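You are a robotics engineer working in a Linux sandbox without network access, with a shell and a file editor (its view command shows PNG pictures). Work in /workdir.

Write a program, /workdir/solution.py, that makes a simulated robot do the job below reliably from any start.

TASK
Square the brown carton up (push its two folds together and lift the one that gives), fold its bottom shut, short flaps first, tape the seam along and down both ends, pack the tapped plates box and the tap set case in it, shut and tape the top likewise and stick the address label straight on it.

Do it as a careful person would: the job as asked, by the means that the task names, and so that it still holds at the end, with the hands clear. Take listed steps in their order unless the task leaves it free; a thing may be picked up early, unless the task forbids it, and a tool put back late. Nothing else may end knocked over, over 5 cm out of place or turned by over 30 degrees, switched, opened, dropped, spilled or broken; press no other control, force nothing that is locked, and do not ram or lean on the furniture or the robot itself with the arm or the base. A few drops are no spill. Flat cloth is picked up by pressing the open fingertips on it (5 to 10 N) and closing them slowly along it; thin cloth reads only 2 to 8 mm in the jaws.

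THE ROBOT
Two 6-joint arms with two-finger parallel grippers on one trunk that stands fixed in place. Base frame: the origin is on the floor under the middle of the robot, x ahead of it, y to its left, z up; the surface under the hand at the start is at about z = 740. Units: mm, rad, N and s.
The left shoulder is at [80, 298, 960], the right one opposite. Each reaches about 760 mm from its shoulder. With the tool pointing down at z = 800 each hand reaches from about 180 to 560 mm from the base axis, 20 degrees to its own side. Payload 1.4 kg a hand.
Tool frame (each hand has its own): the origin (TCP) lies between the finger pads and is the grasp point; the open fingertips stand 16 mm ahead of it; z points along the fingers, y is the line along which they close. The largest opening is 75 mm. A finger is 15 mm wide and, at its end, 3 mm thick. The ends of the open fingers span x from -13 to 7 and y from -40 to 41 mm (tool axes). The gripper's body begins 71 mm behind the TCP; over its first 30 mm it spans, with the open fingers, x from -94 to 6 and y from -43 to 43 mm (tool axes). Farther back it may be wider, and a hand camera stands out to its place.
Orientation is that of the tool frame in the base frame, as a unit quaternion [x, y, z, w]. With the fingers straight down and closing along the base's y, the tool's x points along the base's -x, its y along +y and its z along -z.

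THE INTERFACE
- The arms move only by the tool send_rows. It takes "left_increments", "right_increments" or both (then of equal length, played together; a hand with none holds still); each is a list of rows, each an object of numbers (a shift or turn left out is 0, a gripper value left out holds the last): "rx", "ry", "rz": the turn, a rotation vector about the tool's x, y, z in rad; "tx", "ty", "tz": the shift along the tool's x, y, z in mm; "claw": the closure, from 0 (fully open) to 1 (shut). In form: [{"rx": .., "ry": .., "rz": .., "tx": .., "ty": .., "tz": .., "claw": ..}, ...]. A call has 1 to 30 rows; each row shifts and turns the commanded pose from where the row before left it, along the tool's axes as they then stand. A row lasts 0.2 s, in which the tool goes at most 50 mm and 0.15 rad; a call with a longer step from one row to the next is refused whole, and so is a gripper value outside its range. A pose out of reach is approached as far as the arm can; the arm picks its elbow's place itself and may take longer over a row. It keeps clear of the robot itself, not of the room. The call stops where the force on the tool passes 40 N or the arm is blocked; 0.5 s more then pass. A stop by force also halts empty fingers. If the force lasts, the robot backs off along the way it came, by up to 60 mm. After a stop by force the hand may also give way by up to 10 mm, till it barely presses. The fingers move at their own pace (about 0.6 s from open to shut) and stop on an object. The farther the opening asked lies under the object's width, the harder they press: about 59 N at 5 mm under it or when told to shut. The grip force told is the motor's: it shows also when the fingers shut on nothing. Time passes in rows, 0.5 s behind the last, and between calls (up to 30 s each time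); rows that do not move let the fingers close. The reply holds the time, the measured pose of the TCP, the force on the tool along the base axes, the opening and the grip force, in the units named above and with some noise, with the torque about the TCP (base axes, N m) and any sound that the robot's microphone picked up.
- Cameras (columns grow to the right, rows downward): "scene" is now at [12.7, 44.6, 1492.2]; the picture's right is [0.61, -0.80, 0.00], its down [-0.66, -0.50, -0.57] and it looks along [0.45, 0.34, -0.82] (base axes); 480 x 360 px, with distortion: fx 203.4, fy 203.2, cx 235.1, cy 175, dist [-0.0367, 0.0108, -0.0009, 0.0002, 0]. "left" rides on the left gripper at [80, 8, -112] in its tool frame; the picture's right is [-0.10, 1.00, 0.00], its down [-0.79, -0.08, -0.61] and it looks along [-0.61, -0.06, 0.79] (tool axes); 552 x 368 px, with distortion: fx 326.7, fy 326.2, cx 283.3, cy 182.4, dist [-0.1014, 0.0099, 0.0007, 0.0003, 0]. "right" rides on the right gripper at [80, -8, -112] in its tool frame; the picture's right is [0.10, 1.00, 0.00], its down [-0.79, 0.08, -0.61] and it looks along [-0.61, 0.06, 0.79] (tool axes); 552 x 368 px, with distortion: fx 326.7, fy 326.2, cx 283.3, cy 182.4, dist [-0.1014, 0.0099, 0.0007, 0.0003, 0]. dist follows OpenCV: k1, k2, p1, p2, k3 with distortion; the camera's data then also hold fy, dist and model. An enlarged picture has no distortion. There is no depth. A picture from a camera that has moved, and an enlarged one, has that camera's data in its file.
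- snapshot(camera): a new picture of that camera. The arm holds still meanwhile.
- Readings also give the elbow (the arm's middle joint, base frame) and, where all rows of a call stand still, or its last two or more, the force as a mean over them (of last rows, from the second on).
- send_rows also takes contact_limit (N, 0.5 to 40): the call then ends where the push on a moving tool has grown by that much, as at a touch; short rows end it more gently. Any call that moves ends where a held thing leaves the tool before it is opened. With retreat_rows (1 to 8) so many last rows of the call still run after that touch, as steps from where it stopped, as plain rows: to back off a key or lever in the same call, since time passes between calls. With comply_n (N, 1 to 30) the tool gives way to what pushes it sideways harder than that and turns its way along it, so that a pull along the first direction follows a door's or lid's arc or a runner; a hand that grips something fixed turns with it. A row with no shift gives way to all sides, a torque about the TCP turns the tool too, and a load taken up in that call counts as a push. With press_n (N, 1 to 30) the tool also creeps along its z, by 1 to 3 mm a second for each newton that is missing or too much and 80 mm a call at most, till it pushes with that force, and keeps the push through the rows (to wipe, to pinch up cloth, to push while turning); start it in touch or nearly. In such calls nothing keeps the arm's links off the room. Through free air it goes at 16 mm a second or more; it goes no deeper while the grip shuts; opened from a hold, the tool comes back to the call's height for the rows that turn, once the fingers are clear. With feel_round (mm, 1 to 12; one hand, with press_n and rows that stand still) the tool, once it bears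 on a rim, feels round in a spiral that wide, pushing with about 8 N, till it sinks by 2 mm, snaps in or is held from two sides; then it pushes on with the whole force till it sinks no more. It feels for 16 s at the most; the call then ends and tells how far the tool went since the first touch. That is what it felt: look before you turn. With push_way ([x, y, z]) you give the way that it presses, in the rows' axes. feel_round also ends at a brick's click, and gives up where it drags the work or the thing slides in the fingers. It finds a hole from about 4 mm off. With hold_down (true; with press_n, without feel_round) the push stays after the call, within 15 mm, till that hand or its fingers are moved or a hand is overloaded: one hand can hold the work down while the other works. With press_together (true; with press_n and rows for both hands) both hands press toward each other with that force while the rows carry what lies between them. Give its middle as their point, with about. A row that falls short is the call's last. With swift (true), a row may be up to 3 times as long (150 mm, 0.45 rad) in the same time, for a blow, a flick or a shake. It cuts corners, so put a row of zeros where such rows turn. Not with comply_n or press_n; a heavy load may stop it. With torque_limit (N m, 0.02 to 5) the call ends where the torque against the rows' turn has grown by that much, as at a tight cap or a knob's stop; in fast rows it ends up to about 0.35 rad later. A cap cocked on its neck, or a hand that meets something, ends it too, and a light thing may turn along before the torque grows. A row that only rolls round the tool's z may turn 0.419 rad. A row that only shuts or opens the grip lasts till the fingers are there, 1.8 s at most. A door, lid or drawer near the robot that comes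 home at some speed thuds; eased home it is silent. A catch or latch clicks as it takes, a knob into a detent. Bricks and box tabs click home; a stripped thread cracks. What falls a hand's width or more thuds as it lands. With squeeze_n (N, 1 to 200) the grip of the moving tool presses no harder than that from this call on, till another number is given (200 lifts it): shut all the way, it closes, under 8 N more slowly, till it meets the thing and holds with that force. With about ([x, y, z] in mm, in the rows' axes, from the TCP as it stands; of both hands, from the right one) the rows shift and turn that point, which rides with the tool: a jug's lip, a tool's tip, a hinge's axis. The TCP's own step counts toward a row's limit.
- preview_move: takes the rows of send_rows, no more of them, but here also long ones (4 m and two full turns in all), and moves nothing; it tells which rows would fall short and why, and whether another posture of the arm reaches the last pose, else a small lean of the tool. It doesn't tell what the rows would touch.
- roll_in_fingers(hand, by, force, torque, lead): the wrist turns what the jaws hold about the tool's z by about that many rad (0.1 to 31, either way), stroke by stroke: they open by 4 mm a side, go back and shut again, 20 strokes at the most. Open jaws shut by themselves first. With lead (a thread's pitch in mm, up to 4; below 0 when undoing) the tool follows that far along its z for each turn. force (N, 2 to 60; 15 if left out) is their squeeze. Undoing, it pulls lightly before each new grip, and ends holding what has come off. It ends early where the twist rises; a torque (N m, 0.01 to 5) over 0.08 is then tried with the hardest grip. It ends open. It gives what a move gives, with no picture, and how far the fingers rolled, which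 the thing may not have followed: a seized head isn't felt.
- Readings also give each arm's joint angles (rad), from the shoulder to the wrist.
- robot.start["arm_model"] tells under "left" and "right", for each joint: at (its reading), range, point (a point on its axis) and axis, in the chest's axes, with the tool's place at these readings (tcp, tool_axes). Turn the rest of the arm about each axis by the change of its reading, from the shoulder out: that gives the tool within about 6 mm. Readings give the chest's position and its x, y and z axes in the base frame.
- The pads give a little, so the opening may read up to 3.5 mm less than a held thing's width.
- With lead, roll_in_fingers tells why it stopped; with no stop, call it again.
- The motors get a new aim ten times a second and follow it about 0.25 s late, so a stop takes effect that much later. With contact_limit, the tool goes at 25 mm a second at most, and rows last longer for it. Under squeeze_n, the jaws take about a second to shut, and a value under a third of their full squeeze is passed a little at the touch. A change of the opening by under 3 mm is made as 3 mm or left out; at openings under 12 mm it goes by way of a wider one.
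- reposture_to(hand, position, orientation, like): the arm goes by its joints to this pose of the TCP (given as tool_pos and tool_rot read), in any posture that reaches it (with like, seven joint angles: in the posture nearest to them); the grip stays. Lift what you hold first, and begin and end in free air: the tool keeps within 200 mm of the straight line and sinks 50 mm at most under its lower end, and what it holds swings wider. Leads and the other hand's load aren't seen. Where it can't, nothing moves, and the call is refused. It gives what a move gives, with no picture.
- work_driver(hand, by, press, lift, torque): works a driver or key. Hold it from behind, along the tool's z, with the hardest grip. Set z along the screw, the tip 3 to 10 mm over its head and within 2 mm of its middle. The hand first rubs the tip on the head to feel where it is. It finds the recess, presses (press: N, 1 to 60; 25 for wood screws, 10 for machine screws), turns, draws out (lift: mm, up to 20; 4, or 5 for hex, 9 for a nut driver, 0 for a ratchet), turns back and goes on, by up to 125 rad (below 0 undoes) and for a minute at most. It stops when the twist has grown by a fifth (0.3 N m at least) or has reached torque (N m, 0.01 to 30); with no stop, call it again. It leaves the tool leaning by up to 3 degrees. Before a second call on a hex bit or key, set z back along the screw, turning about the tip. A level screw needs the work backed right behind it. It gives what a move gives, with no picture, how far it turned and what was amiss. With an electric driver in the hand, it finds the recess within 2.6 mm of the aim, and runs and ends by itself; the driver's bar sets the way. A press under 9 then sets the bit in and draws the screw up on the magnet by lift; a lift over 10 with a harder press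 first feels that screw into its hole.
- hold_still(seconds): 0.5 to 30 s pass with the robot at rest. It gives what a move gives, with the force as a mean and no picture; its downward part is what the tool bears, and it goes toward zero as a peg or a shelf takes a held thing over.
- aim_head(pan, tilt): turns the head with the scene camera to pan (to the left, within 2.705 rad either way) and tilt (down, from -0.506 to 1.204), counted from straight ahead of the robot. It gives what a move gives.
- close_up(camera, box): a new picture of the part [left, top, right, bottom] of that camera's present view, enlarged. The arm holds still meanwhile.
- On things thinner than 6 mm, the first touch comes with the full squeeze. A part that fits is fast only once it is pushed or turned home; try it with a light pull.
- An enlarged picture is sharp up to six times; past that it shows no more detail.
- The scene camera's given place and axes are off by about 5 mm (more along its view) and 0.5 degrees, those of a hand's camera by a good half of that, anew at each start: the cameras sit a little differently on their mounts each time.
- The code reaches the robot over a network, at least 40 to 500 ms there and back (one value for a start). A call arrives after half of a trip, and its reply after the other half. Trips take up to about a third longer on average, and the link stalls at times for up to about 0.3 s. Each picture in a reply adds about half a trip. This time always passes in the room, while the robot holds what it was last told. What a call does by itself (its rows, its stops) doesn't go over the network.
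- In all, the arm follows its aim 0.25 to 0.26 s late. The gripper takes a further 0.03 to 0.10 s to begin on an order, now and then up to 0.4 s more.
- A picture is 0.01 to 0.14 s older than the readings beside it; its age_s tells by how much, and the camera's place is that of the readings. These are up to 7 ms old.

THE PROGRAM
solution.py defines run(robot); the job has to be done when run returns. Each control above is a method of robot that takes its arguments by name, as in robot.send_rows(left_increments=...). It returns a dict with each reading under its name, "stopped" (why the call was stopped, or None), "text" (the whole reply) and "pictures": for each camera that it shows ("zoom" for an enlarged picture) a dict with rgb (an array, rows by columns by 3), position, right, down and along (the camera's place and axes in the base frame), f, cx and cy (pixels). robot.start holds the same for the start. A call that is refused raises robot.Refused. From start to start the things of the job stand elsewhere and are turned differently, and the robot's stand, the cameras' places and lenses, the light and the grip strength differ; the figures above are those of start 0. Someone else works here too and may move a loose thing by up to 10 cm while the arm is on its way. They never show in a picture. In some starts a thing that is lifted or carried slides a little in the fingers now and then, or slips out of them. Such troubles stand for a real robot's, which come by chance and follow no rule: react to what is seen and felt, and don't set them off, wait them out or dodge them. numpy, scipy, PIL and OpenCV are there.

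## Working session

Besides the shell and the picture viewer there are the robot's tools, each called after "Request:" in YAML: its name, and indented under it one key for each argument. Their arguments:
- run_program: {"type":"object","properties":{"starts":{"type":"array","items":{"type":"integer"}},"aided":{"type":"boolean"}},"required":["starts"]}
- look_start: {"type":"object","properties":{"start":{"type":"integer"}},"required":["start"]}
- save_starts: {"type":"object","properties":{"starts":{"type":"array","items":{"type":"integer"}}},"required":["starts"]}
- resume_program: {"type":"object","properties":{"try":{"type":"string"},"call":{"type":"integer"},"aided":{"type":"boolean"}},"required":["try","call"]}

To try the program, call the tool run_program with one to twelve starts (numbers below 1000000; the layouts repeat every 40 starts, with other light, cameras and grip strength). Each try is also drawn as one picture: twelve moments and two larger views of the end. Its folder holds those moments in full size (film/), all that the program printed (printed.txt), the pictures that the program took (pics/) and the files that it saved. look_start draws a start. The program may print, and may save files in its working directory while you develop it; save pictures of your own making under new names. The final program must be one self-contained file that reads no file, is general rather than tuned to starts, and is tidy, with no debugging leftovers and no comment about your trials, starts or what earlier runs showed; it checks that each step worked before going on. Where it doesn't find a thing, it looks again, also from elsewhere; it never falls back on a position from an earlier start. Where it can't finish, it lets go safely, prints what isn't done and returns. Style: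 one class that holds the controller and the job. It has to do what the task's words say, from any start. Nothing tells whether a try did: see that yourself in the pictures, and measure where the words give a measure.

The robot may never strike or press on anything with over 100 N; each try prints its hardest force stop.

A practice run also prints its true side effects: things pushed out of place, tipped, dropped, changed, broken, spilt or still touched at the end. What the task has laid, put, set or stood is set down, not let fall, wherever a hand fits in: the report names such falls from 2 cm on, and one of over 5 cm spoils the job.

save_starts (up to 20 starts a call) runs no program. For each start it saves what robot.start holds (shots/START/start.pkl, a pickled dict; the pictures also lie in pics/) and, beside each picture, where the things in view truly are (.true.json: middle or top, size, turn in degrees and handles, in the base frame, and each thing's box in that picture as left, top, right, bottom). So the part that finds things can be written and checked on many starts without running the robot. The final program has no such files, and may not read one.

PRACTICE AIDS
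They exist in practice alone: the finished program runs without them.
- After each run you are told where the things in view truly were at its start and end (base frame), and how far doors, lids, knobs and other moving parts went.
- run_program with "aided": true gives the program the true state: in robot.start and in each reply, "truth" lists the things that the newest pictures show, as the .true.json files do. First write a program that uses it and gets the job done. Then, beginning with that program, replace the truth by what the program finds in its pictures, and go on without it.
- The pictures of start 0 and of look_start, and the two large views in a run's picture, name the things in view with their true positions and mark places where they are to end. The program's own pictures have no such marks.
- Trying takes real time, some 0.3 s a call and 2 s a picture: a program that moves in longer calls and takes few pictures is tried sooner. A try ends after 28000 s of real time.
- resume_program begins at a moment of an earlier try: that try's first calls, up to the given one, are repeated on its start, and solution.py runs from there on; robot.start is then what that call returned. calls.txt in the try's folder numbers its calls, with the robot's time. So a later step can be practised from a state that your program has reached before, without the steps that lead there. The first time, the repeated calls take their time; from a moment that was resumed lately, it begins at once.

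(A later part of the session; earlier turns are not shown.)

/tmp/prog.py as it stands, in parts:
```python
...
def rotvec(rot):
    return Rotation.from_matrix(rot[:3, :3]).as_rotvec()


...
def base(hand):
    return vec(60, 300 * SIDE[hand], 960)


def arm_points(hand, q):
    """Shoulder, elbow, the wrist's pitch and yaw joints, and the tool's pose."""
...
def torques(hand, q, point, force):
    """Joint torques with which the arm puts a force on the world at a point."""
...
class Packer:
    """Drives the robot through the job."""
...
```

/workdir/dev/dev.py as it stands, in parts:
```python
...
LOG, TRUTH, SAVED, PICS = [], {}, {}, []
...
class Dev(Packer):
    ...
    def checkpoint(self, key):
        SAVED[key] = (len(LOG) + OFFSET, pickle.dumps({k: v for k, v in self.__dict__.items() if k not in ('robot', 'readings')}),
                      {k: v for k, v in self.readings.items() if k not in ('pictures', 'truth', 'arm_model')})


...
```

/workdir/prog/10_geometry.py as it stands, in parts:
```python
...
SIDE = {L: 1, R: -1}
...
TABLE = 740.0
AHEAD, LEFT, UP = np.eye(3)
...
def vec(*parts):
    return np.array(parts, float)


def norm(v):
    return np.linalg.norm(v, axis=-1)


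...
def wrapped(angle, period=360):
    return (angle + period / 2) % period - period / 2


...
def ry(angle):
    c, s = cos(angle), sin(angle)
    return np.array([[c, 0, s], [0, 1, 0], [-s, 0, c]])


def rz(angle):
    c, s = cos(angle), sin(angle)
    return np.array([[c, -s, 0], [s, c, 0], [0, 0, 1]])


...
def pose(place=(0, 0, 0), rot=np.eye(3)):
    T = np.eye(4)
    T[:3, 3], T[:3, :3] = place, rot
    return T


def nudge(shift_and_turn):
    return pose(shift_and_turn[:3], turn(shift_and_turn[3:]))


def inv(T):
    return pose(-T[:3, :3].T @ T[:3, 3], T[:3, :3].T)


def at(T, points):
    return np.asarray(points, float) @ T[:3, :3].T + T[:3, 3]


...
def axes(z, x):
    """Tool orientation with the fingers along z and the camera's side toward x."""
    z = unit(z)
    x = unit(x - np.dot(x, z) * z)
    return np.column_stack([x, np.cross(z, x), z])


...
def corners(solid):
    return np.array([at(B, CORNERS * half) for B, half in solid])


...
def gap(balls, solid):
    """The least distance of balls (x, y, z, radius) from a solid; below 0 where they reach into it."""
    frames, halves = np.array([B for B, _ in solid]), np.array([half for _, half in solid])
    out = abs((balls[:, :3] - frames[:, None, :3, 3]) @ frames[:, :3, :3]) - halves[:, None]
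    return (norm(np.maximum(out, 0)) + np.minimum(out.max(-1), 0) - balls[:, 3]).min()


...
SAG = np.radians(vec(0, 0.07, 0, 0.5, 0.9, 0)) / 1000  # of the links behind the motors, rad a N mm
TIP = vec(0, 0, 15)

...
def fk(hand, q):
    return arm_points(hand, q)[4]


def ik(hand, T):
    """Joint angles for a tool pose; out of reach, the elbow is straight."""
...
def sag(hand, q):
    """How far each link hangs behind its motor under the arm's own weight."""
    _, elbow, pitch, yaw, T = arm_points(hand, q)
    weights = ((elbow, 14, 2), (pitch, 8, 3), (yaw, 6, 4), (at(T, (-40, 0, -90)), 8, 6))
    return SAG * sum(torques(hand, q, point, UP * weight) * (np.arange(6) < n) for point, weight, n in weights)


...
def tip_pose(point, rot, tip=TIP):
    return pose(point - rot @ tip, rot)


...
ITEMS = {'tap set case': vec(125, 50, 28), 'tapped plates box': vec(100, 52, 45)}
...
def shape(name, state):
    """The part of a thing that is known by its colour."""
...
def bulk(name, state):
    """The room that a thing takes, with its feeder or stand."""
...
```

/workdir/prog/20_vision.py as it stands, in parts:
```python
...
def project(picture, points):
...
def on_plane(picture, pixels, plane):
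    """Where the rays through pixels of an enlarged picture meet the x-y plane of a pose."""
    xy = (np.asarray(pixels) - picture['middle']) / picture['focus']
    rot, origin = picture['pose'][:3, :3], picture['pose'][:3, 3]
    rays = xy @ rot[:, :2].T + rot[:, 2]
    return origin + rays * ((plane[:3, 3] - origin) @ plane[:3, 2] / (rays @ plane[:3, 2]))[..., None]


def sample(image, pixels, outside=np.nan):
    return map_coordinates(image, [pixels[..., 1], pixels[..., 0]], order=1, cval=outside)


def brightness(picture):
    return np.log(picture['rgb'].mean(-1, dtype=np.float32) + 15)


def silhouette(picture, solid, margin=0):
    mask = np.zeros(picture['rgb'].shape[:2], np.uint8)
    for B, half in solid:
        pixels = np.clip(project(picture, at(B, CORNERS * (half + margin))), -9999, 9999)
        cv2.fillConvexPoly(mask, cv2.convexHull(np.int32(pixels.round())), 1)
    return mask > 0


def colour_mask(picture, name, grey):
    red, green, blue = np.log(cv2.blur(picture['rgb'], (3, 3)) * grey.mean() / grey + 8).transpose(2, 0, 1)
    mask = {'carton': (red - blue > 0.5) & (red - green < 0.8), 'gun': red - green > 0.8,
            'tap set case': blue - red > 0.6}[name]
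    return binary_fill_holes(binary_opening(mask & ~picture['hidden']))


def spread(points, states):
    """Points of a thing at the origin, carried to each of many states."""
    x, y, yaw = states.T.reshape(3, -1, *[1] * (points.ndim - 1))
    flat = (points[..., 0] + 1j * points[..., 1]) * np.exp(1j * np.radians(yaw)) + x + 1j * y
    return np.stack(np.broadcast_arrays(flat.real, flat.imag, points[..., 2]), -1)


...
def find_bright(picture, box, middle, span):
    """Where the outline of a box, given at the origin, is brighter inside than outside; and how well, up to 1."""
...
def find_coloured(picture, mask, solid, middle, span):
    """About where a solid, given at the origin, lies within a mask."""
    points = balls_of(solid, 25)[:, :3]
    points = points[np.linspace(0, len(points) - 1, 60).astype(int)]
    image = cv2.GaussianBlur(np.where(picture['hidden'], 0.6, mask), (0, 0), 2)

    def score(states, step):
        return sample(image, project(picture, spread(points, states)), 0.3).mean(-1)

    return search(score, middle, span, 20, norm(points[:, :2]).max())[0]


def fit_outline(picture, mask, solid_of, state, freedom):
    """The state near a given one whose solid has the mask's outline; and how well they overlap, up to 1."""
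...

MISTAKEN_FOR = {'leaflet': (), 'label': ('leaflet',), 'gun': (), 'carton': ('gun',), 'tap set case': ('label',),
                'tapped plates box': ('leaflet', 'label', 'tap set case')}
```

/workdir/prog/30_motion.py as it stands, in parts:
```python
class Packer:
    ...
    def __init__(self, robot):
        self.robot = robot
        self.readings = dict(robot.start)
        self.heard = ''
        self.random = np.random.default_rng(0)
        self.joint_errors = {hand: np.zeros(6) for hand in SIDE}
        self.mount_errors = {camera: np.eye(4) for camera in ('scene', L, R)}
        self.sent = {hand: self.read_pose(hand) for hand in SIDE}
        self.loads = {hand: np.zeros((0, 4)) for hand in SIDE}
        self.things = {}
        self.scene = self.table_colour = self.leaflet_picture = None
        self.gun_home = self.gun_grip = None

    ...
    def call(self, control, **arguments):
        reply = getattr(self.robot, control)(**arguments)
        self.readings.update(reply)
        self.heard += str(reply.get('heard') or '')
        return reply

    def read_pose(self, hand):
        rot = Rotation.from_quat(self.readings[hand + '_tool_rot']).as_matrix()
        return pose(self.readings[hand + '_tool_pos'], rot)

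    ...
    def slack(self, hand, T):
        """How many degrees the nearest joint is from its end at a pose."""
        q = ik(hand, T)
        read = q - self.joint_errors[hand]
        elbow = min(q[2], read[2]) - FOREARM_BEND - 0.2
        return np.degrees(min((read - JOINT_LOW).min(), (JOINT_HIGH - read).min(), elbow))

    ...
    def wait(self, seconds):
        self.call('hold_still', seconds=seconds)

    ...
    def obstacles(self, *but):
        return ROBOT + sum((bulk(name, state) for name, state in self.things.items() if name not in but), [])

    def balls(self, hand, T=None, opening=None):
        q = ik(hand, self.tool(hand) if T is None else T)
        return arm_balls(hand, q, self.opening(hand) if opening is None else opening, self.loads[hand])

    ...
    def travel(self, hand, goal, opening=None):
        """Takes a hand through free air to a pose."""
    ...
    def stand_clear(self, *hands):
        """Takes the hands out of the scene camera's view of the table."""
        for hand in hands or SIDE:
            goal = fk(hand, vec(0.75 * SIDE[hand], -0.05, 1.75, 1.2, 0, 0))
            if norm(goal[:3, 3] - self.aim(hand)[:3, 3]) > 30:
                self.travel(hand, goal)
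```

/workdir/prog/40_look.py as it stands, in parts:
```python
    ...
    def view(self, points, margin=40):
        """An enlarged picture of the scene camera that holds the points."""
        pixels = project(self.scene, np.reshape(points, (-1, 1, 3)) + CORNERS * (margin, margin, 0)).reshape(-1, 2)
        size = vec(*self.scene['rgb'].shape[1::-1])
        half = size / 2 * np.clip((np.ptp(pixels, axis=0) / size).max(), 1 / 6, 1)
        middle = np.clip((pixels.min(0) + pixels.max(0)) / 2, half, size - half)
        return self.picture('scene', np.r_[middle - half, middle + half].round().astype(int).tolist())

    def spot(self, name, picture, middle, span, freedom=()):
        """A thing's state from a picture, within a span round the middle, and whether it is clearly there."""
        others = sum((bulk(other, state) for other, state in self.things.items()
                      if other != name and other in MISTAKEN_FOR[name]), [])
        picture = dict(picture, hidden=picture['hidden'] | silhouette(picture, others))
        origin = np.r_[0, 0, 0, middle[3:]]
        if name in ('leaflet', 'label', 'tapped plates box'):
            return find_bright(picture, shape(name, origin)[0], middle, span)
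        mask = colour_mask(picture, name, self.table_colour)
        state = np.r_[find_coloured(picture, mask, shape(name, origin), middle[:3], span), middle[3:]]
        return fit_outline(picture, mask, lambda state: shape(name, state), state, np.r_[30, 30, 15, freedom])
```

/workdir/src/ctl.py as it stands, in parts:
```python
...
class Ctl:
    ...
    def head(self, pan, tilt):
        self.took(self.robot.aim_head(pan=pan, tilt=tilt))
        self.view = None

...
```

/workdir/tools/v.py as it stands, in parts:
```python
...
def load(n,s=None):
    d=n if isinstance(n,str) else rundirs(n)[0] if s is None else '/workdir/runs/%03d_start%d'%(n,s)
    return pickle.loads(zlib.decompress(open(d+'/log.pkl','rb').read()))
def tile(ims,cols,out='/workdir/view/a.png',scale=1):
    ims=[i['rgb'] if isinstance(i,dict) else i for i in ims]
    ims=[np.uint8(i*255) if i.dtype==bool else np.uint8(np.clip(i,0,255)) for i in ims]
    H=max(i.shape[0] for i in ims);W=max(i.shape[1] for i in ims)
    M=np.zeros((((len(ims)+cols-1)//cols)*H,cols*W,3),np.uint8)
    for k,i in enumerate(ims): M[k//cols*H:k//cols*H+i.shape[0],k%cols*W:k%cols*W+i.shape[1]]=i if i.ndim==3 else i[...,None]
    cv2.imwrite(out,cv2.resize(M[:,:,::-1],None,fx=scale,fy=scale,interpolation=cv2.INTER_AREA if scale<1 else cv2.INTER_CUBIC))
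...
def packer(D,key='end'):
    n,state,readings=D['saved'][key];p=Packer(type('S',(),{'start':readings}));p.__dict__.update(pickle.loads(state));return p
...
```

View /workdir/view/a.png

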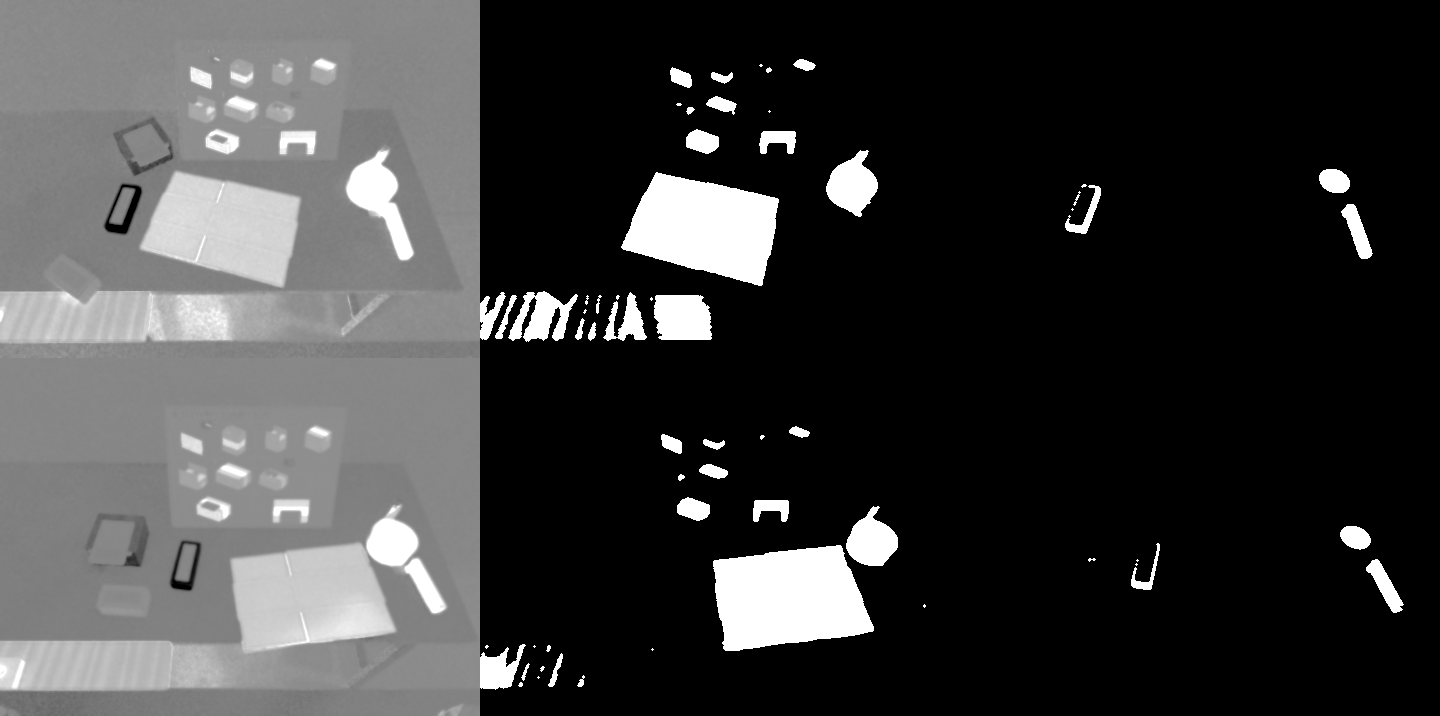

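```bash
cd /workdir && python3 - <<'EOF'
p='/workdir/prog/20_vision.py';s=open(p).read()
a=s.index("def colour_mask");b=s.index("def spread")
s=s[:a]+'''def table_colour(picture):
    """The colour that grey has in this light."""
    pixels = picture['rgb'][silhouette(picture, [(pose((520, 50, TABLE)), vec(220, 520, 1))])] + 1.0
    return pixels[np.argsort(pixels[:, 0] / pixels[:, 2])][len(pixels) // 10:len(pixels) // 2].mean(0)


def colour_mask(picture, name, grey):
    red, green, blue = np.log(cv2.GaussianBlur(picture['rgb'] / grey, (0, 0), 0.7) + 0.15).transpose(2, 0, 1)
    mask = {'carton': (red - blue > 0.34) & (red - green < 0.65), 'gun': red - green > 0.65,
            'tap set case': blue - red > 0.3}[name]
    return binary_opening(binary_fill_holes(mask & ~picture['hidden']), iterations=2)


'''+s[b:]
s=s.replace("points = points[np.linspace(0, len(points) - 1, 60).astype(int)]","points = np.random.default_rng(0).permutation(points)[:120]")
s=s.replace("picture['hidden'], 0.6, mask","picture['hidden'], 0.5, mask")
a=s.index("\nMISTAKEN_FOR")
s=s[:a]+'''
def matches(reference, picture, plane, half, pitch, reach):
    """Points of a printed plane as the reference shows them, and their pixels in another picture."""
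    patch, border = 12, 12 + reach
    corner = -half[:2] - border * pitch
    grid = np.stack(np.meshgrid(*[np.arange(c, -c, pitch) for c in corner], 0), -1)[:, :, 0]
    flats = [np.float32(sample(brightness(p), project(p, at(plane, grid)), 5)) for p in (reference, picture)]
    known, seen = (cv2.GaussianBlur(flat, (0, 0), 1.3) - cv2.GaussianBlur(flat, (0, 0), 5) for flat in flats)
    inside = np.pad(np.ones(np.subtract(known.shape, 2 * (border + patch)), np.uint8), border + patch)
    features = cv2.goodFeaturesToTrack(known, 120, 0.02, 12, mask=inside, blockSize=9)
    pairs = []
    for x, y in [] if features is None else features[:, 0].astype(int):
        likeness = cv2.matchTemplate(seen[y - border:y + border + 1, x - border:x + border + 1],
                                     known[y - patch:y + patch + 1, x - patch:x + patch + 1], cv2.TM_CCOEFF_NORMED)
        _, best, _, (i, j) = cv2.minMaxLoc(likeness)
        if best > (0.85 if pitch < 2 else 0.6) and 0 < min(i, j) and max(i, j) < 2 * reach:
            before, after = likeness[(j, j - 1), (i - 1, i)], likeness[(j, j + 1), (i + 1, i)]
            peak = vec(i, j) - reach + (before - after) / (2 * (before + after - 2 * best) - 1e-9)
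            pairs.append([(x, y), peak + (x, y)])
    pairs = np.reshape(pairs, (-1, 2, 2))
    if len(pairs) > 8:
        pairs = pairs[cv2.findHomography(pairs[:, 0], pairs[:, 1], cv2.RANSAC, 2)[1].ravel() > 0]
    points = at(plane, np.pad(corner + pairs * pitch, ((0, 0), (0, 0), (0, 1))))
    return points[:, 0], project(picture, points[:, 1])


def moved_by(picture, change):
    return dict(picture, pose=picture['pose'] @ nudge(change))


def sightings(prints, picture):
    """For each print (picture, plane, half sizes; the leaflet first): pixels there, and the same in a hand's picture."""
    for pitch, reach in ((3, 36), (1.5, 8)):
        points, pixels = matches(prints[0][0], picture, *prints[0][1:], pitch, reach)
        if len(points) < 10:
            return None
        fit = least_squares(lambda change: np.r_[(project(moved_by(picture, change), points) - pixels).ravel(),
                                                 change / 20], np.zeros(6))
        picture = moved_by(picture, fit.x)
    found = [matches(reference, picture, plane, half, 0.9, 10) for reference, plane, half in prints]
    return [(project(reference, points), pixels) for (reference, _, _), (points, pixels) in zip(prints, found)]


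# Where each thing is sought (middle and span of x, y and yaw), and the things that look like it.
SOUGHT = {'leaflet': (vec(610, -50, 0), (130, 250, 14), ()),
          'label': (vec(560, 150, 0), (210, 300, 70), ('leaflet',)),
          'gun': (vec(500, -320, 20), (220, 200, 90), ()),
          'carton': (np.r_[420, -70, 0, 90, 88, np.zeros(8)], (170, 220, 60), ('gun',)),
          'tap set case': (vec(450, 130, 0), (230, 420, 90), ('label',)),
          'tapped plates box': (vec(450, 130, 0), (230, 420, 90), ('leaflet', 'label', 'tap set case'))}
'''
open(p,'w').write(s)
p='/workdir/prog/40_look.py';s=open(p).read()
a=s.index("    def spot")
s=s[:a]+'''    def spot(self, name, picture, middle, span, freedom=()):
        """A thing's state from a picture, within a span round the middle, and how well it fits."""
        alike = sum((bulk(other, self.things[other]) for other in SOUGHT[name][2] if other in self.things), [])
        picture = dict(picture, hidden=picture['hidden'] | silhouette(picture, alike))
        solid = shape(name, np.r_[0, 0, 0, middle[3:]])
        if name in ('leaflet', 'label', 'tapped plates box'):
            state, fit = find_bright(picture, solid[0], middle, span)
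            return state, fit + 0.25
        mask = colour_mask(picture, name, self.grey)
        state = np.r_[find_coloured(picture, mask, solid, middle[:3], span), middle[3:]]
        return fit_outline(picture, mask, lambda state: shape(name, state), state, np.r_[30, 30, 15, freedom])

    def overview(self):
        return self.view([(220, -500, TABLE), (220, 520, TABLE), (760, 0, 1020)], 10)

    def find(self, name):
        """Seeks a thing all over the table, with the hands out of the way and from several turns of the head."""
        self.stand_clear()
        middle, span, _ = SOUGHT[name]
        middle = np.r_[middle[:3], self.things.get(name, middle)[3:]]
        for pan in (0, 0.3, -0.3):
            if pan:
                self.turn_head(pan)
            state, _ = self.spot(name, self.overview(), middle, span)
            state, fit = self.spot(name, self.view(corners(shape(name, state))), state, (15, 15, 10))
            if pan:
                self.turn_head(0)
            if fit > 0.7:
                self.things[name] = state
                return state
        raise RuntimeError(f'the {name} is not to be seen')

    def turn_head(self, pan):
        self.call('aim_head', pan=pan, tilt=0.95)
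        self.scene = self.picture('scene')

    def survey(self):
        self.turn_head(0)
        self.stand_clear()
        self.grey = table_colour(self.overview())
        for name in SOUGHT:
            self.find(name)

    def outlooks(self, hand):
        """Poses from which a hand's camera sees the leaflet and the table, each unlike the ones before."""
        target, solid, poses = vec(*self.things['leaflet'][:2], 790), self.obstacles(), []
        for _ in range(600):
            eye = self.random.uniform((230, 40, 960), (470, 330, 1180)) * (1, SIDE[hand], 1)
            rot = axes(target - eye + self.random.normal(0, 30, 3), -UP) @ rz(self.random.uniform(-100, 100)) @ ry(38)
            T = tip_pose(eye, rot, CAMERA)
            if T[2, 3] > 890 and self.slack(hand, T) > 10 and gap(self.balls(hand, T, 75), solid) > 55:
                poses.append(T)
        joints = np.array([ik(hand, T) for T in poses]) * (2, 2, 2, 1.5, 1.5, 0.7)
        chosen = [np.argmax(norm(joints - joints.mean(0)))]
        while len(chosen) < 12:
            chosen.append(np.argmax(cdist(joints, joints[chosen]).min(1)))
        return sorted((poses[k] for k in chosen), key=lambda T: ik(hand, T)[5])

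    def calibrate(self):
        """Finds the errors of the joints and the cameras' mounts from prints that all the cameras see."""
        self.survey()
        prints, views = [], []
        for name in ('leaflet', 'label', *ITEMS):
            B, half = shape(name, self.things[name])[0]
            prints.append((self.view(corners([(B, half)]), 15), B @ pose(UP * half[2]), half))
        for hand in SIDE:
            for T in self.outlooks(hand):
                self.travel(hand, T, 75)
                self.wait(0.5)
                picture, read = self.picture(hand), self.read_pose(hand)
                seen = sightings(prints, picture)
                if seen:
                    q = ik(hand, read)
                    views.append((hand, q - sag(hand, q), dict(picture, pose=inv(read) @ picture['given']), seen))
            self.stand_clear(hand)
        self.dbg = prints, views
        self.joint_errors, self.mount_errors = adjustment(prints, views)
        self.survey()
'''
open(p,'w').write(s)
p='/workdir/prog/20_vision.py';s=open(p).read()
a=s.index("# Where each thing is sought")
s=s[:a]+'''def adjustment(prints, views):
    """The errors of joints and mounts under which all views (hand, joints, picture on the tool, sightings) agree."""
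    arm = [3, 3, 3, 3, 3, 3, 2, 2, 2.5, 0.3, 0.3, 0.3]
    usual = vec(5, 5, 8, 0.5, 0.5, 0.5, *arm, *arm, 0, 0, 20, 5, 5, 0, *[0.5] * len(prints))

    def errors(shares):
        scene, left_joints, left, right_joints, right, leaflet, levels = np.split(shares * usual, range(6, 37, 6))
        planes = [plane @ pose(UP * level) for (_, plane, _), level in zip(prints, levels)]
        return ({L: np.radians(left_joints), R: np.radians(right_joints)},
                {'scene': nudge(scene), L: nudge(left), R: nudge(right)}, [planes[0] @ nudge(leaflet)] + planes[1:])

    def misfit(shares):
        joints, mounts, planes = errors(shares)
        references = [dict(picture, pose=picture['given'] @ mounts['scene']) for picture, _, _ in prints]
        misses = []
        for hand, q, picture, seen in views:
            picture = dict(picture, pose=fk(hand, q + joints[hand]) @ picture['pose'] @ mounts[hand])
            for reference, plane, (there, here) in zip(references, planes, seen):
                miss = (project(picture, on_plane(reference, there, plane)) - here).ravel()
                misses.append(miss / (1 + miss ** 2) ** 0.25 * 8 / np.sqrt(len(here) + 20))
        return np.concatenate(misses + [shares])

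    if min(sum(view[0] == hand for view in views) for hand in SIDE) < 6:
        raise RuntimeError("the hands' cameras do not see the leaflet")
    fit = least_squares(misfit, np.zeros(len(usual)), ftol=1e-4)
    print('cost', fit.cost / len(views))
    if fit.cost > 100 * len(views):
        raise RuntimeError('the cameras do not agree')
    return errors(fit.x)[:2]


'''+s[a:]
open(p,'w').write(s)
p='/workdir/prog/10_geometry.py';s=open(p).read()
s=s.replace("TIP = vec(0, 0, 15)","TIP, CAMERA = vec(0, 0, 15), vec(80, 0, -112)")
open(p,'w').write(s)
p='/workdir/prog/30_motion.py';s=open(p).read()
s=s.replace("self.scene = self.table_colour = self.leaflet_picture = None","self.scene = self.grey = None")
open(p,'w').write(s)
EOF
cat >> dev/dev.py <<'EOF'


def tstate(name):
    T = TRUTH
    try:
        if name == 'carton':
            a, b = (vec(*T[k]['centre']) for k in ('brown carton', 'back wall'))
            return vec(*((a + b) / 2)[:2], T['brown carton']['yaw'] + 90)
        if name == 'gun':
            g = T['red tape gun']
            return vec(*(g['handles'][0] + rz(g['yaw']) @ vec(131, 24, 0))[:2], g['yaw'])
        t = T['address label' if name == 'label' else name]
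        return vec(*t['centre'][:2], t['yaw'] + 90 * (name == 'label'))
    except KeyError:
        return np.full(3, np.nan)


def errors(p):
    for name in list(p.things)[1:]:
        e = p.things[name][:3] - tstate(name)
        print(name[:6], np.r_[e[:2], wrapped(e[2], 180)], end=' ')
    print()


def blind(p):
    p.call('aim_head', pan=0, tilt=-0.5); p.picture('scene')
EOF
cat > exp/d2.py <<'EOF'
def experiment(p):
    p.calibrate();errors(p);print([np.degrees(p.joint_errors[h]) for h in SIDE],len(p.dbg[1]),np.mean([[len(a) for a,b in v[3]] for v in p.dbg[1]],0))
    p.checkpoint('cal');del p.dbg;p.checkpoint(1)
    blind(p)
EOF
./build exp/d2.py
```

```text
(no output)
```

Request:
run_program:
  starts: [0]
  aided: true

```text
start 0: the program ran to its end; ended at 163 s after 112 calls; force stops 0; side effects: none; picture: runs/041_start0/film.png
truly, at the start (base frame, mm): brown carton middle [467.0, 84.0, 742.0], turned -106.0 degrees; tapped plates box middle [304.0, 335.0, 762.0], turned 59.0 degrees; brown carton inside top [429.0, 95.0, 813.0], turned -106.0 degrees; tap set case middle [484.0, 260.0, 754.0], turned 171.0 degrees; address label middle [638.0, 216.0, 815.0], turned -59.0 degrees; brown carton back bottom flap middle [350.0, -28.0, 751.0], turned to 0.0 degrees (shut 90.0, open 0.0); brown carton back wall middle [429.0, -51.0, 751.0], turned to 178.0 degrees (shut 90.0, open 0.0); brown carton front bottom flap middle [389.0, 106.0, 742.0], turned to 0.0 degrees (shut 90.0, open 0.0); brown carton left bottom flap middle [401.0, 134.0, 748.0], turned to 0.0 degrees (shut 90.0, open 0.0); brown carton back top flap middle [507.0, -73.0, 751.0], turned to 0.0 degrees (shut 90.0, open 0.0); brown carton left wall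 middle [475.0, 113.0, 748.0], turned to 2.0 degrees (shut 90.0, open 0.0); thick washer middle [213.0, 501.0, 774.0], turned 0.0 degrees; brown carton front top flap middle [545.0, 61.0, 742.0], turned to 0.0 degrees (shut 90.0, open 0.0); brown carton left top flap middle [550.0, 92.0, 748.0], turned to 0.0 degrees (shut 90.0, open 0.0); jig parts board middle [183.0, 615.0, 759.0], turned 0.0 degrees; label feeder middle [660.0, 229.0, 777.0], turned -59.0 degrees
truly, at the end (base frame, mm): brown carton middle [467.0, 84.0, 742.0], turned -106.0 degrees; tapped plates box middle [304.0, 335.0, 762.0], turned 59.0 degrees; brown carton inside top [429.0, 95.0, 813.0], turned -106.0 degrees; tap set case middle [484.0, 260.0, 754.0], turned 171.0 degrees; address label middle [638.0, 216.0, 815.0], turned -59.0 degrees; jig parts board middle [183.0, 615.0, 759.0], turned 0.0 degrees; red tape gun middle [500.0, -362.0, 769.0], turned 2.0 degrees
truly, parts that move: brown carton back bottom flap turns from 90 (shut) to 0 (open) degrees: 0 at the start, 0 to 0 on the way, 0 at the end; brown carton back wall turns from 90 (shut) to 0 (open) degrees: 178 at the start, 178 to 178 on the way, 178 at the end; brown carton front bottom flap turns from 90 (shut) to 0 (open) degrees: 0 at the start, 0 to 0 on the way, 0 at the end; brown carton left bottom flap turns from 90 (shut) to 0 (open) degrees: 0 at the start, 0 to 0 on the way, 0 at the end; brown carton back top flap turns from 90 (shut) to 0 (open) degrees: 0 at the start, 0 to 0 on the way, 0 at the end; brown carton left wall turns from 90 (shut) to 0 (open) degrees: 2 at the start, 2 to 2 on the way, 2 at the end; brown carton front top flap turns from 90 (shut) to 0 (open) degrees: 0 at the start, 0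 to 0 on the way, 0 at the end; brown carton left top flap turns from 90 (shut) to 0 (open) degrees: 0 at the start, 0 to 0 on the way, 0 at the end
cost 15.572503658751002
label [-9.2 -2.1 -0.8] gun [-16.5   1.8   0.6] carton [-13.   -0.8  -0.7] tap se [-9.4  0.9 -1.2] tapped [-8.9  2.9  0. ] 
[array([-0.2, -0.8,  0.6,  0.7, -0.7,  2. ]), array([-1.4, -1. ,  0.9,  2.4,  2.9, -0.1])] 17 [73.7  1.9  1.9  0. ]
calls 112 pics 57 cpu 13
```

```bash
cd /workdir && cat > /tmp/t.py <<'EOF'
exec(open('/workdir/tools/v.py').read())
D=load(41,0);p=packer(D,'cal');prints,views=p.dbg
for k,M in p.mount_errors.items():print(k,M[:3,3],np.degrees(rotvec(M))*10)
print([(v[0][0],[len(a) for a,b in v[3]]) for v in views])
H=[q for q in D['pics'] if q['camera']!='scene']
tile(H,6,scale=0.5)
EOF
python3 /tmp/t.py
```

```text
scene [-3.  -5.7 -6. ] [ 0.3 -0.9  8.4]
left [  2.4   3.1 -12.8] [-2.9  0.  -1.9]
right [-0.3  2.7 -3.2] [3.7 2.1 1.9]
[('l', [40, 0, 0, 0]), ('l', [78, 0, 6, 0]), ('l', [69, 0, 0, 0]), ('l', [71, 12, 1, 0]), ('l', [81, 4, 0, 0]), ('l', [83, 0, 0, 0]), ('l', [97, 0, 0, 0]), ('l', [98, 9, 13, 0]), ('l', [96, 7, 13, 0]), ('r', [73, 0, 0, 0]), ('r', [67, 0, 0, 0]), ('r', [76, 0, 0, 0]), ('r', [58, 0, 0, 0]), ('r', [55, 1, 0, 0]), ('r', [84, 0, 0, 0]), ('r', [54, 0, 0, 0]), ('r', [73, 0, 0, 0])]
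```

View /workdir/view/a.png

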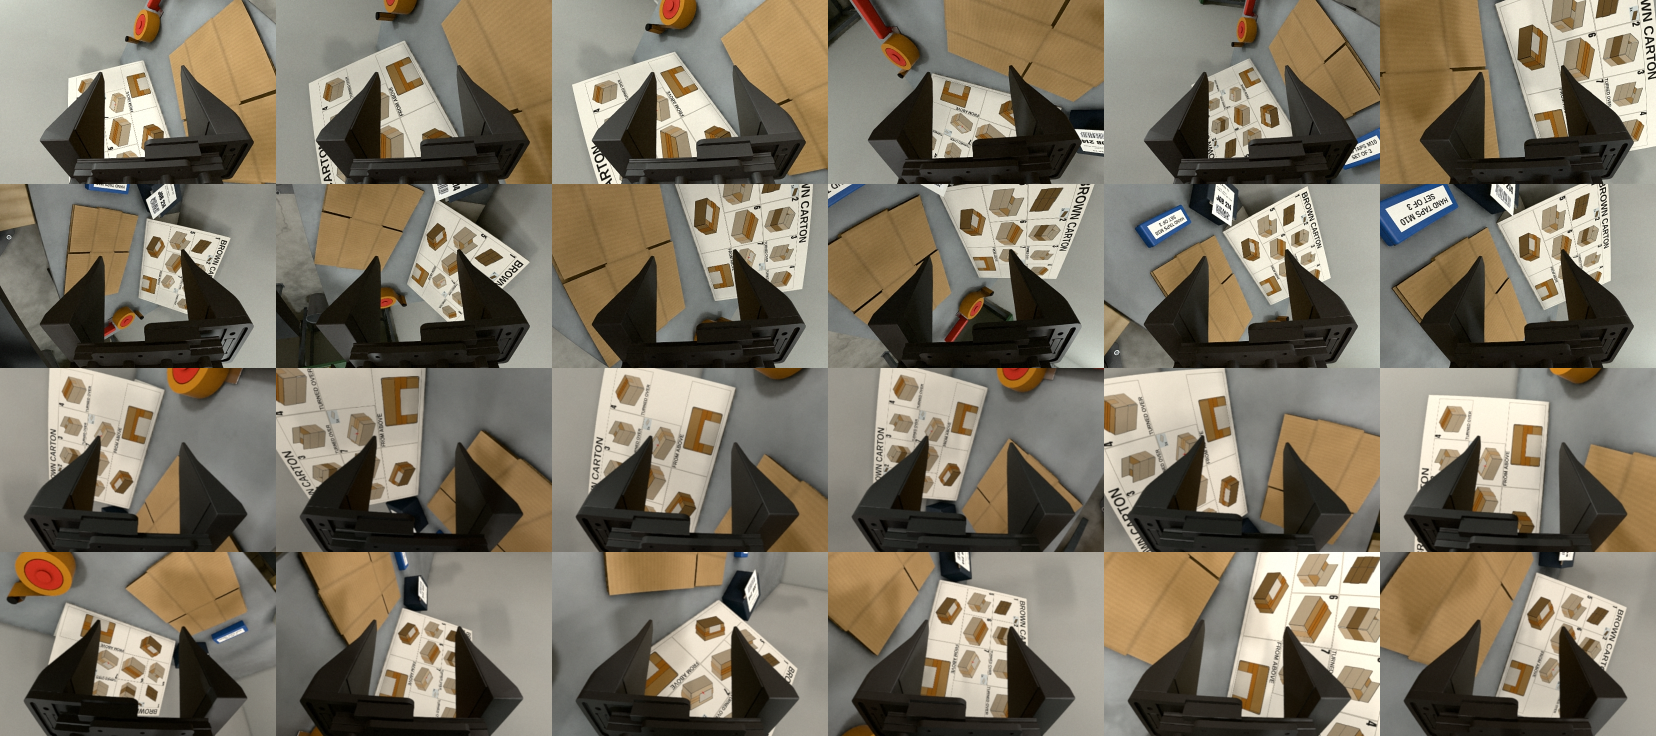

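```bash
cd /workdir && cat > tools/cal4.py <<'EOF'
exec(open('/workdir/tools/v.py').read())
def tst(T,name):
    if name=='carton':
        a,b=(vec(*T[k]['centre']) for k in ('brown carton','back wall'));return vec(*((a+b)/2)[:2],748)
    if name=='gun':
        g=T['red tape gun'];return vec(*(g['handles'][0]+rz(g['yaw'])@vec(131,24,0))[:2],794)
    t=T['address label' if name=='label' else name];return vec(*t['centre'])
def grav(hand,q):
    _, elbow, pitch, yaw, T = arm_points(hand, q)
    weights = ((elbow, 14, 2), (pitch, 8, 3), (yaw, 6, 4), (at(T, (-40, 0, -90)), 8, 6))
    return sum(torques(hand, q, point, UP * weight) * (np.arange(6) < n) for point, weight, n in weights)/1000
def K(p,k): return dict(p,focus=p['focus']*(1+k[0]/100),middle=p['middle']+k[1:3],dist=np.array(p['dist'])+vec(k[3]/100,0,0,0,0))
def ba(D,use,show=True):
    p=packer(D,'cal');prints,views=p.dbg;T=D['pics'][-1]['truth'];G=[grav(v[0],v[1]) for v in views]
    S=dict(scene=[5,5,8,.5,.5,.5],leaf=[0,0,20,5,5,0],lev=[.5]*len(prints),sK=vec(1,0,0,0)*('sK' in use))
    for h in SIDE:S.update({h+'j':[3]*6,h+'m':[2,2,2.5,.3,.3,.3],h+'K':vec(1,2,2,1)*('K' in use),h+'sag':vec(.1,.1,.1,.5,.5,.5)*('sag' in use),h+'bl':np.ones(6)*.3*('bl' in use),h+'gain':np.ones(6)*('gain' in use),h+'base':vec(4,4,4,.5,.5,0)*('base' in use)})
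    sig=np.concatenate(list(S.values()));free=np.flatnonzero(sig);cuts=np.cumsum([len(v) for v in S.values()])[:-1]
    un=lambda x:dict(zip(S,np.split(np.bincount(free,x*sig[free],len(sig)),cuts)))
    def mis(x):
        e=un(x);planes=[pl@pose(UP*l) for (_,pl,_),l in zip(prints,e['lev'])];planes[0]=planes[0]@nudge(e['leaf']);out=[]
        refs=[K(dict(q,pose=q['given']@nudge(e['scene'])),e['sK']) for q,_,_ in prints]
        for (h,q,pic,seen),g in zip(views,G):
            W=pose(base(h))@nudge(e[h+'base'])@pose(-base(h))@fk(h,q+np.radians(e[h+'j']-e[h+'sag']*g-e[h+'bl']*np.tanh(g/.1)+e[h+'gain']*(q-(0,.2,1.8,.6,0,0))))
            pic=K(dict(pic,pose=W@pic['pose']@nudge(e[h+'m'])),e[h+'K'])
            for r,pl,(a,b) in zip(refs,planes,seen):
                if len(a):
                    m=(project(pic,on_plane(r,a,pl))-b).ravel();out.append(m/(1+m*m)**.25*8/np.sqrt(len(a)+20))
        return np.concatenate(out+[x])
    r=least_squares(mis,np.zeros(len(free)),ftol=1e-5);e=un(r.x);q=prints[0][0];old=dict(q,pose=q['given']@p.mount_errors['scene']);new=K(dict(q,pose=q['given']@nudge(e['scene'])),e['sK'])
    E=[(on_plane(new,project(old,vec(*p.things[n][:2],tst(T,n)[2])),pose(tst(T,n)))-tst(T,n))[:2] for n in list(p.things)[1:]]
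    print(use,'cost %.1f prior %.1f'%(r.cost,r.x@r.x/2),*E)
    if show:print('    ',{k[0]+k[4:] if k[:4] in('left','righ') else k:str(v*(10 if k[-2:] in('ag','bl','in') else 1)) for k,v in e.items() if v.any() and k!='lev'})
    return e
EOF
python3 - <<'EOF'
exec(open('/workdir/tools/cal4.py').read())
D=load(41,0)
for u in ([],['sK'],['K'],['sag'],['bl'],['gain'],['base']):ba(D,u,False)
ba(D,['K','sK']);ba(D,['K','sK','sag','bl'])
p=packer(D,'cal');T=D['pics'][-1]['truth'];q=p.dbg[0][0][0];old=dict(q,pose=q['given']@p.mount_errors['scene'])
N=list(p.things)[1:];X=np.array([tst(T,n) for n in N]);uv=project(old,[vec(*p.things[n][:2],tst(T,n)[2]) for n in N]);sg=vec(5,5,8,.5,.5,.5)
r=least_squares(lambda x:np.r_[(project(dict(q,pose=q['given']@nudge(x*sg)),X)-uv).ravel(),x],np.zeros(6));print(r.x*sg,r.fun)
EOF
```

```text
[] cost 264.7 prior 24.9 [-9.2 -2. ] [-16.5   1.8] [-13.   -0.7] [-9.4  0.9] [-8.8  2.9]
['sK'] cost 264.7 prior 25.0 [-9.2 -2. ] [-16.5   1.8] [-13.   -0.7] [-9.3  0.9] [-8.9  2.9]
['K'] cost 244.1 prior 21.4 [-9.7  0.3] [-16.9   1.1] [-14.4   0.4] [-10.9   3.1] [-11.2   5.2]
['sag'] cost 178.6 prior 26.5 [-6.3 -5.5] [-16.2   0. ] [-10.6  -2.7] [-5.8 -1.9] [-4.6  0.8]
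['bl'] cost 201.8 prior 25.0 [-8.3 -5.2] [-17.7   3.1] [-11.5  -1.6] [-6.9 -1.7] [-4.8  0.8]
['gain'] cost 156.1 prior 22.7 [-7.9 -6.5] [-17.6   2.4] [-10.9  -2. ] [-6.  -2.7] [-3.4  0. ]
['base'] cost 252.6 prior 24.4 [-10.4   0.3] [-14.3   2.5] [-13.3  -0. ] [-11.2   2.2] [-11.5   3. ]
['K', 'sK'] cost 243.9 prior 21.2 [-9.7  0.4] [-16.9   1.1] [-14.4   0.4] [-10.9   3.2] [-11.2   5.1]
     {'scene': '[-4.4 -4.8 -7.5  0.  -0.1  0.8]', 'leaf': '[ 0.   0.  -5.5 -1.  -0.6  0. ]', 'sK': '[-0.4  0.   0.   0. ]', 'lj': '[-0.2 -0.9  0.9  0.5 -0.7  2.1]', 'lm': '[ 2.2  3.  -9.9 -0.2 -0.1 -0.2]', 'lK': '[-1.4 -0.8 -1.  -0.4]', 'rtj': '[-1.4 -1.1  0.9  2.5  2.9 -0.2]', 'rtm': '[ 0.3  2.8 -1.8  0.4  0.2  0.2]', 'rtK': '[-0.8  0.9 -0.2 -0. ]'}
['K', 'sK', 'sag', 'bl'] cost 137.1 prior 26.0 [-7.7 -9. ] [-16.7   0.6] [-10.3  -4.7] [-5.7 -5.6] [-3.4 -3.3]
     {'scene': '[-2.8 -5.1 -2.3  0.1  0.2  1.1]', 'leaf': '[ 0.   0.  -5.  -1.4 -0.7  0. ]', 'sK': '[0.6 0.  0.  0. ]', 'lj': '[-0.7 -0.2  0.1  0.4 -0.4  1.6]', 'lm': '[ 0.5  1.9 -6.8 -0.5  0.  -0. ]', 'lK': '[-0.   0.1  0.3 -0.1]', 'lsag': '[ -0.   -0.3   0.4  -2.8 -12.6  -2.5]', 'lbl': '[ 0.  -0.   0.   2.2  3.  -9. ]', 'rtj': '[-1.7 -0.7  0.8  2.1  2.8 -0.2]', 'rtm': '[-0.4  3.  -0.8  0.2  0.3  0.2]', 'rtK': '[-0.2  0.5  0.9 -0.2]', 'rtsag': '[ 0.  -0.2  0.5 -1.6 -5.2 -0.8]', 'rtbl': '[ 0.  -0.1  0.1  1.6  1.1 -3. ]'}
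[-5.7 -6.2  0.2  0.7  0.   0.3] [-0.5  0.9  0.8  0.1 -1.  -0.8  0.4  0.1  0.  -0.5 -1.1 -1.2  0.   1.3  0.1  0.6]
```

```bash
cd /workdir && cat > tools/cal5.py <<'EOF'
exec(open('/workdir/tools/cal4.py').read())
def ba2(D,noise,anchor,use=(),show=True,pv=None):
    p=packer(D,'cal');prints,views=pv or p.dbg;T=D['pics'][-1]['truth'];G=[grav(v[0],v[1]) for v in views]
    S=dict(scene=[5,5,8,.5,.5,.5],leaf=[0,0,20,5,5,0],lev=[.5]*len(prints))
    for h in SIDE:S.update({h+'j':[1,1,1,3,3,3],h+'m':[2,2,3,.3,.3,.3],h+'sag':vec(.1,.1,.1,.5,.5,.5)*('sag' in use),h+'bl':np.ones(6)*.3*('bl' in use)})
    sig=np.concatenate(list(S.values()));free=np.flatnonzero(sig);cuts=np.cumsum([len(v) for v in S.values()])[:-1]
    un=lambda x:dict(zip(S,np.split(np.bincount(free,x*sig[free],len(sig)),cuts)))
    q0=prints[0][0];old=dict(q0,pose=q0['given']@p.mount_errors['scene']);N=list(p.things)[1:];X=np.array([tst(T,n) for n in N]);uv=project(old,[vec(*p.things[n][:2],tst(T,n)[2]) for n in N])
    J={};NZ={}
    def mis(x):
        e=un(x);planes=[pl@pose(UP*l) for (_,pl,_),l in zip(prints,e['lev'])];planes[0]=planes[0]@nudge(e['leaf']);out=[]
        refs=[dict(q,pose=q['given']@nudge(e['scene'])) for q,_,_ in prints]
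        for k,((h,q,pic,seen),g) in enumerate(zip(views,G)):
            P=np.vstack([on_plane(r,a,pl) for r,pl,(a,b) in zip(refs,planes,seen)]);B=np.vstack([b for a,b in seen]);w=np.concatenate([[10/np.sqrt(len(a)+20)]*len(a) for a,b in seen]).repeat(2)
            q=q+np.radians(e[h+'j']-e[h+'sag']*g-e[h+'bl']*np.tanh(g/.05))
            f=lambda q:(project(dict(pic,pose=fk(h,q)@pic['pose']@nudge(e[h+'m'])),P)-B).ravel()*w
            m=f(q)
            if k not in J:
                A=np.array([f(q+d)-m for d in np.diag(np.radians(noise))]).T;J[k]=A,np.linalg.solve(A.T@A+np.eye(6),A.T)
            n=-J[k][1]@m;m=m+J[k][0]@n;NZ[k]=n*noise;out+=[m/(1+m*m)**.25,n]
        if anchor:out.append((project(refs[0],X)-uv).ravel()*2)
        return np.concatenate(out+[x])
    r=least_squares(mis,np.zeros(len(free)),ftol=1e-3);J.clear();r=least_squares(mis,r.x,ftol=1e-5);e=un(r.x);new=dict(q0,pose=q0['given']@nudge(e['scene']))
    ex=lambda x:on_plane(dict(q0,pose=q0['given']@nudge(un(x)['scene'])),uv[2],pose(X[2]))[:2]
    A=np.array([ex(r.x+d*.01)-ex(r.x) for d in np.eye(len(r.x))]).T*100
    print(use,'cost %.1f prior %.1f'%(r.cost,r.x@r.x/2),*[(on_plane(new,u,pose(x))-x)[:2] for u,x in zip(uv,X)],'sd',np.sqrt(np.diag(A@np.linalg.inv(r.jac.T@r.jac)@A.T)))
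    if show:print('    ',*['%s %s'%(k[0]+k[4:] if k[:4] in('left','righ') else k,v*(10 if k[-2:] in('ag','bl','in') else 1)) for k,v in e.items() if v.any() and k!='lev'])
    return e,NZ,G,views
EOF
python3 - <<'EOF'
exec(open('/workdir/tools/cal5.py').read())
D=load(41,0)
ba2(D,vec(.05,.05,.05,.3,.3,.5),0)
e,NZ,G,V=ba2(D,vec(.2,.2,.2,1,1,1),1)
np.set_printoptions(precision=2)
for k,v in enumerate(V):print(v[0][0],np.degrees(v[1]).round(),G[k][1:],NZ[k]-np.degrees(sag(v[0],v[1])))
EOF
```

```text
() cost 107.3 prior 13.0 [-6.6 -2.4] [-11.9   2.8] [-9.1 -0.8] [-6.2 -0.1] [-5.3  1.1] sd [1.2 2.1]
     scene [-4.3 -6.3 -1.2  0.2 -0.   0.7] leaf [ 0.   0.  -6.9 -1.  -0.7  0. ] lj [-0.1 -0.7  0.5  0.5 -0.6  1.8] lm [ 0.9  2.6 -9.6 -0.3  0.1  0. ] rtj [-1.3 -0.7  0.2  2.7  2.8 -0.2] rtm [-0.7  0.7 -1.9  0.2  0.2  0.2]
() cost 116.4 prior 10.8 [ 0.8 -0.5] [-0.1  0.9] [-1.  -0.7] [0.  0.3] [-0.2  0. ] sd [0.3 0.3]
     scene [-7.8 -7.2  0.6  0.6  0.2  0.3] leaf [  0.    0.  -12.4  -0.8  -1.3   0. ] lj [ 0.5 -0.5 -0.   0.3 -0.8  1.9] lm [ 0.   1.6 -7.3 -0.2  0.1  0.1] rtj [-1.4 -0.  -0.9  2.7  2.6 -0.7] rtm [-0.4 -0.6 -0.3  0.2  0.1  0.1]
l [-11.  11. 131.  -8. -60. -79.] [-7.12 -5.36 -0.95 -0.37 -0.03] [ 0.08  0.49  0.05  0.66  0.27 -0.14]
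l [  9.  12. 104.  72. -66. -10.] [-7.21 -5.17  0.23 -0.55 -0.03] [ 0.06  0.61 -0.02 -0.03  0.19 -0.25]
l [-53.  50.  74.  34.  56.  49.] [-13.01  -5.7   -0.49   0.48   0.03] [-0.19  0.73 -0.06 -0.08  0.17  0.42]
l [-30. -25. 106.  63.  19.  54.] [-2.06 -6.04 -0.91  0.18  0.02] [-0.05  0.2   0.05  0.48 -0.25  0.08]
l [-15.  20.  62.  76.  -6.  55.] [-8.94 -5.76 -0.61 -0.03  0.01] [ 0.06  0.49 -0.07  0.41 -0.1  -0.08]
l [-50.  12. 120.   7.  38.  65.] [-7.82 -5.85 -0.97  0.3   0.03] [-0.06  0.47  0.04  0.38 -0.12  0.41]
l [-14.   6. 120.   6. -13.  89.] [-7.33 -6.35 -1.22 -0.07  0.02] [ 0.08  0.61 -0.07  0.71 -0.16 -0.09]
l [-44. -40. 157.   3.  38.  90.] [-0.61 -6.71 -1.3   0.2   0.03] [ 0.01  0.14  0.07  0.71 -0.2   0.06]
l [-34.  11. 162. -62.  26.  92.] [-5.18 -3.4  -1.46  0.11  0.03] [ 0.02  0.38  0.02  0.63 -0.35  0.05]
r [ 36.  -8. 162. -34. -43. -81.] [-3.56 -4.81 -1.27 -0.22 -0.03] [-0.05  0.23  0.11  0.66  0.05 -0.22]
r [ 21.  14. 123.  -2. -12. -72.] [-8.04 -5.81 -1.15 -0.11 -0.02] [-0.14  0.55 -0.12  0.65  0.34 -0.25]
r [ 44. -10. 120.  38. -48. -61.] [-4.57 -6.28 -0.76 -0.39 -0.02] [-0.05  0.47  0.06  0.31  0.11 -0.41]
r [  8.   0.  99.  61.  10. -19.] [-6.1  -6.07 -0.53  0.09  0.  ] [ 0.02  0.47 -0.01  0.29 -0.1   0.28]
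r [-21.  24. 118.  58.  72.  -6.] [-7.77 -3.9   0.46  0.54  0.03] [-0.02  0.5  -0.06  0.39  0.08 -0.23]
r [ -8.  15. 131. -15.  63.  70.] [-7.53 -5.09 -0.96  0.36  0.03] [ 0.11  0.57 -0.06  0.42 -0.05  0.43]
r [ 8. 35. 90. 25. 35. 88.] [-11.37  -5.96  -0.76   0.33   0.02] [ 0.02  0.67 -0.17  0.12 -0.44  0.26]
r [ 32.  -3. 155. -32.   5.  93.] [-4.61 -5.06 -1.42  0.04  0.03] [-0.03  0.27  0.17  0.85 -0.32 -0.05]
```

```bash
cd /workdir && python3 - <<'EOF'
exec(open('/workdir/tools/v.py').read())
ims=[]
sets=[]
for s in (19,1,2,9):
    for h in SIDE:
        fs=sorted(glob.glob('runs/039_start%d/pics/*_%s.png'%(s,h)))
D=load(41,0)
for h in SIDE:
    H=[q for q in D['pics'] if q['camera']==h];M=np.percentile([q['rgb'].mean(-1) for q in H],70,axis=0);q=H[0]
    pic=dict(q,pose=inv(q['read'][h])@q['given'])
    for y in (-1,1):
        uv=project(pic,[(7,y*37.5,16),(7,y*40,16),(-5,y*37.5,16),(7,y*37.5,0)]);o=uv[0].astype(int)-25
        im=cv2.resize(np.dstack([M[o[1]:o[1]+60,o[0]:o[0]+50]]*3),None,fx=7,fy=7,interpolation=cv2.INTER_CUBIC)
        for u in uv:cv2.circle(im,tuple(((u-o+.5)*7).astype(int)),3,(255,0,0),-1)
        ims.append(im);print(uv[0])
tile(ims,4)
# tips in start pictures
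for h in SIDE:
  out=[]
  for s in range(20):
    st=pickle.load(open('shots/%d/start.pkl'%s,'rb'));shot=st['pictures'][h];p=Packer(type('S',(),{'start':st}))
    given=pose(shot['position'],np.column_stack([shot['right'],shot['down'],shot['along']]))
    pic={'pose':inv(p.read_pose(h))@given,'dist':shot['dist'],'focus':vec(shot['f'],shot['fy']),'middle':vec(shot['cx'],shot['cy'])};M=shot['rgb'].mean(-1);e=[]
    for y in (-1,1):
        u=project(pic,(7,y*38.5,16));o=u.astype(int)-25;W=M[o[1]:o[1]+50,o[0]:o[0]+50];m=W<(np.percentile(W,3)+np.median(W))/2
        n,lab=cv2.connectedComponents(np.uint8(m));k=np.bincount(lab[-1][lab[-1]>0],minlength=2).argmax();ys,xs=np.nonzero(lab==k)
        e.append(o+vec(xs[ys<ys.min()+3].mean(),ys.min())-u if len(ys) else vec(99,99))
    out.append(np.r_[(e[0]+e[1])/2,e[1]-e[0],pic['pose'][:3,3]])
  out=np.array(out);ok=abs(out[:,:4]).max(1)<16;print(h,ok.sum(),out[ok].mean(0),out[ok].std(0))
EOF
```

```text
[201.5 146.2]
[368.  131.8]
[199.1 131. ]
[365.1 145.2]
left 14 [  -2.9   -0.2    3.3   -0.4   80.2    7.2 -110.4] [3.3 4.3 4.2 0.8 0.1 0.2 0.1]
right 19 [   1.     1.9    1.8    0.1   80.    -7.2 -111. ] [2.8 3.6 4.9 0.8 0.3 0.1 0.3]
```

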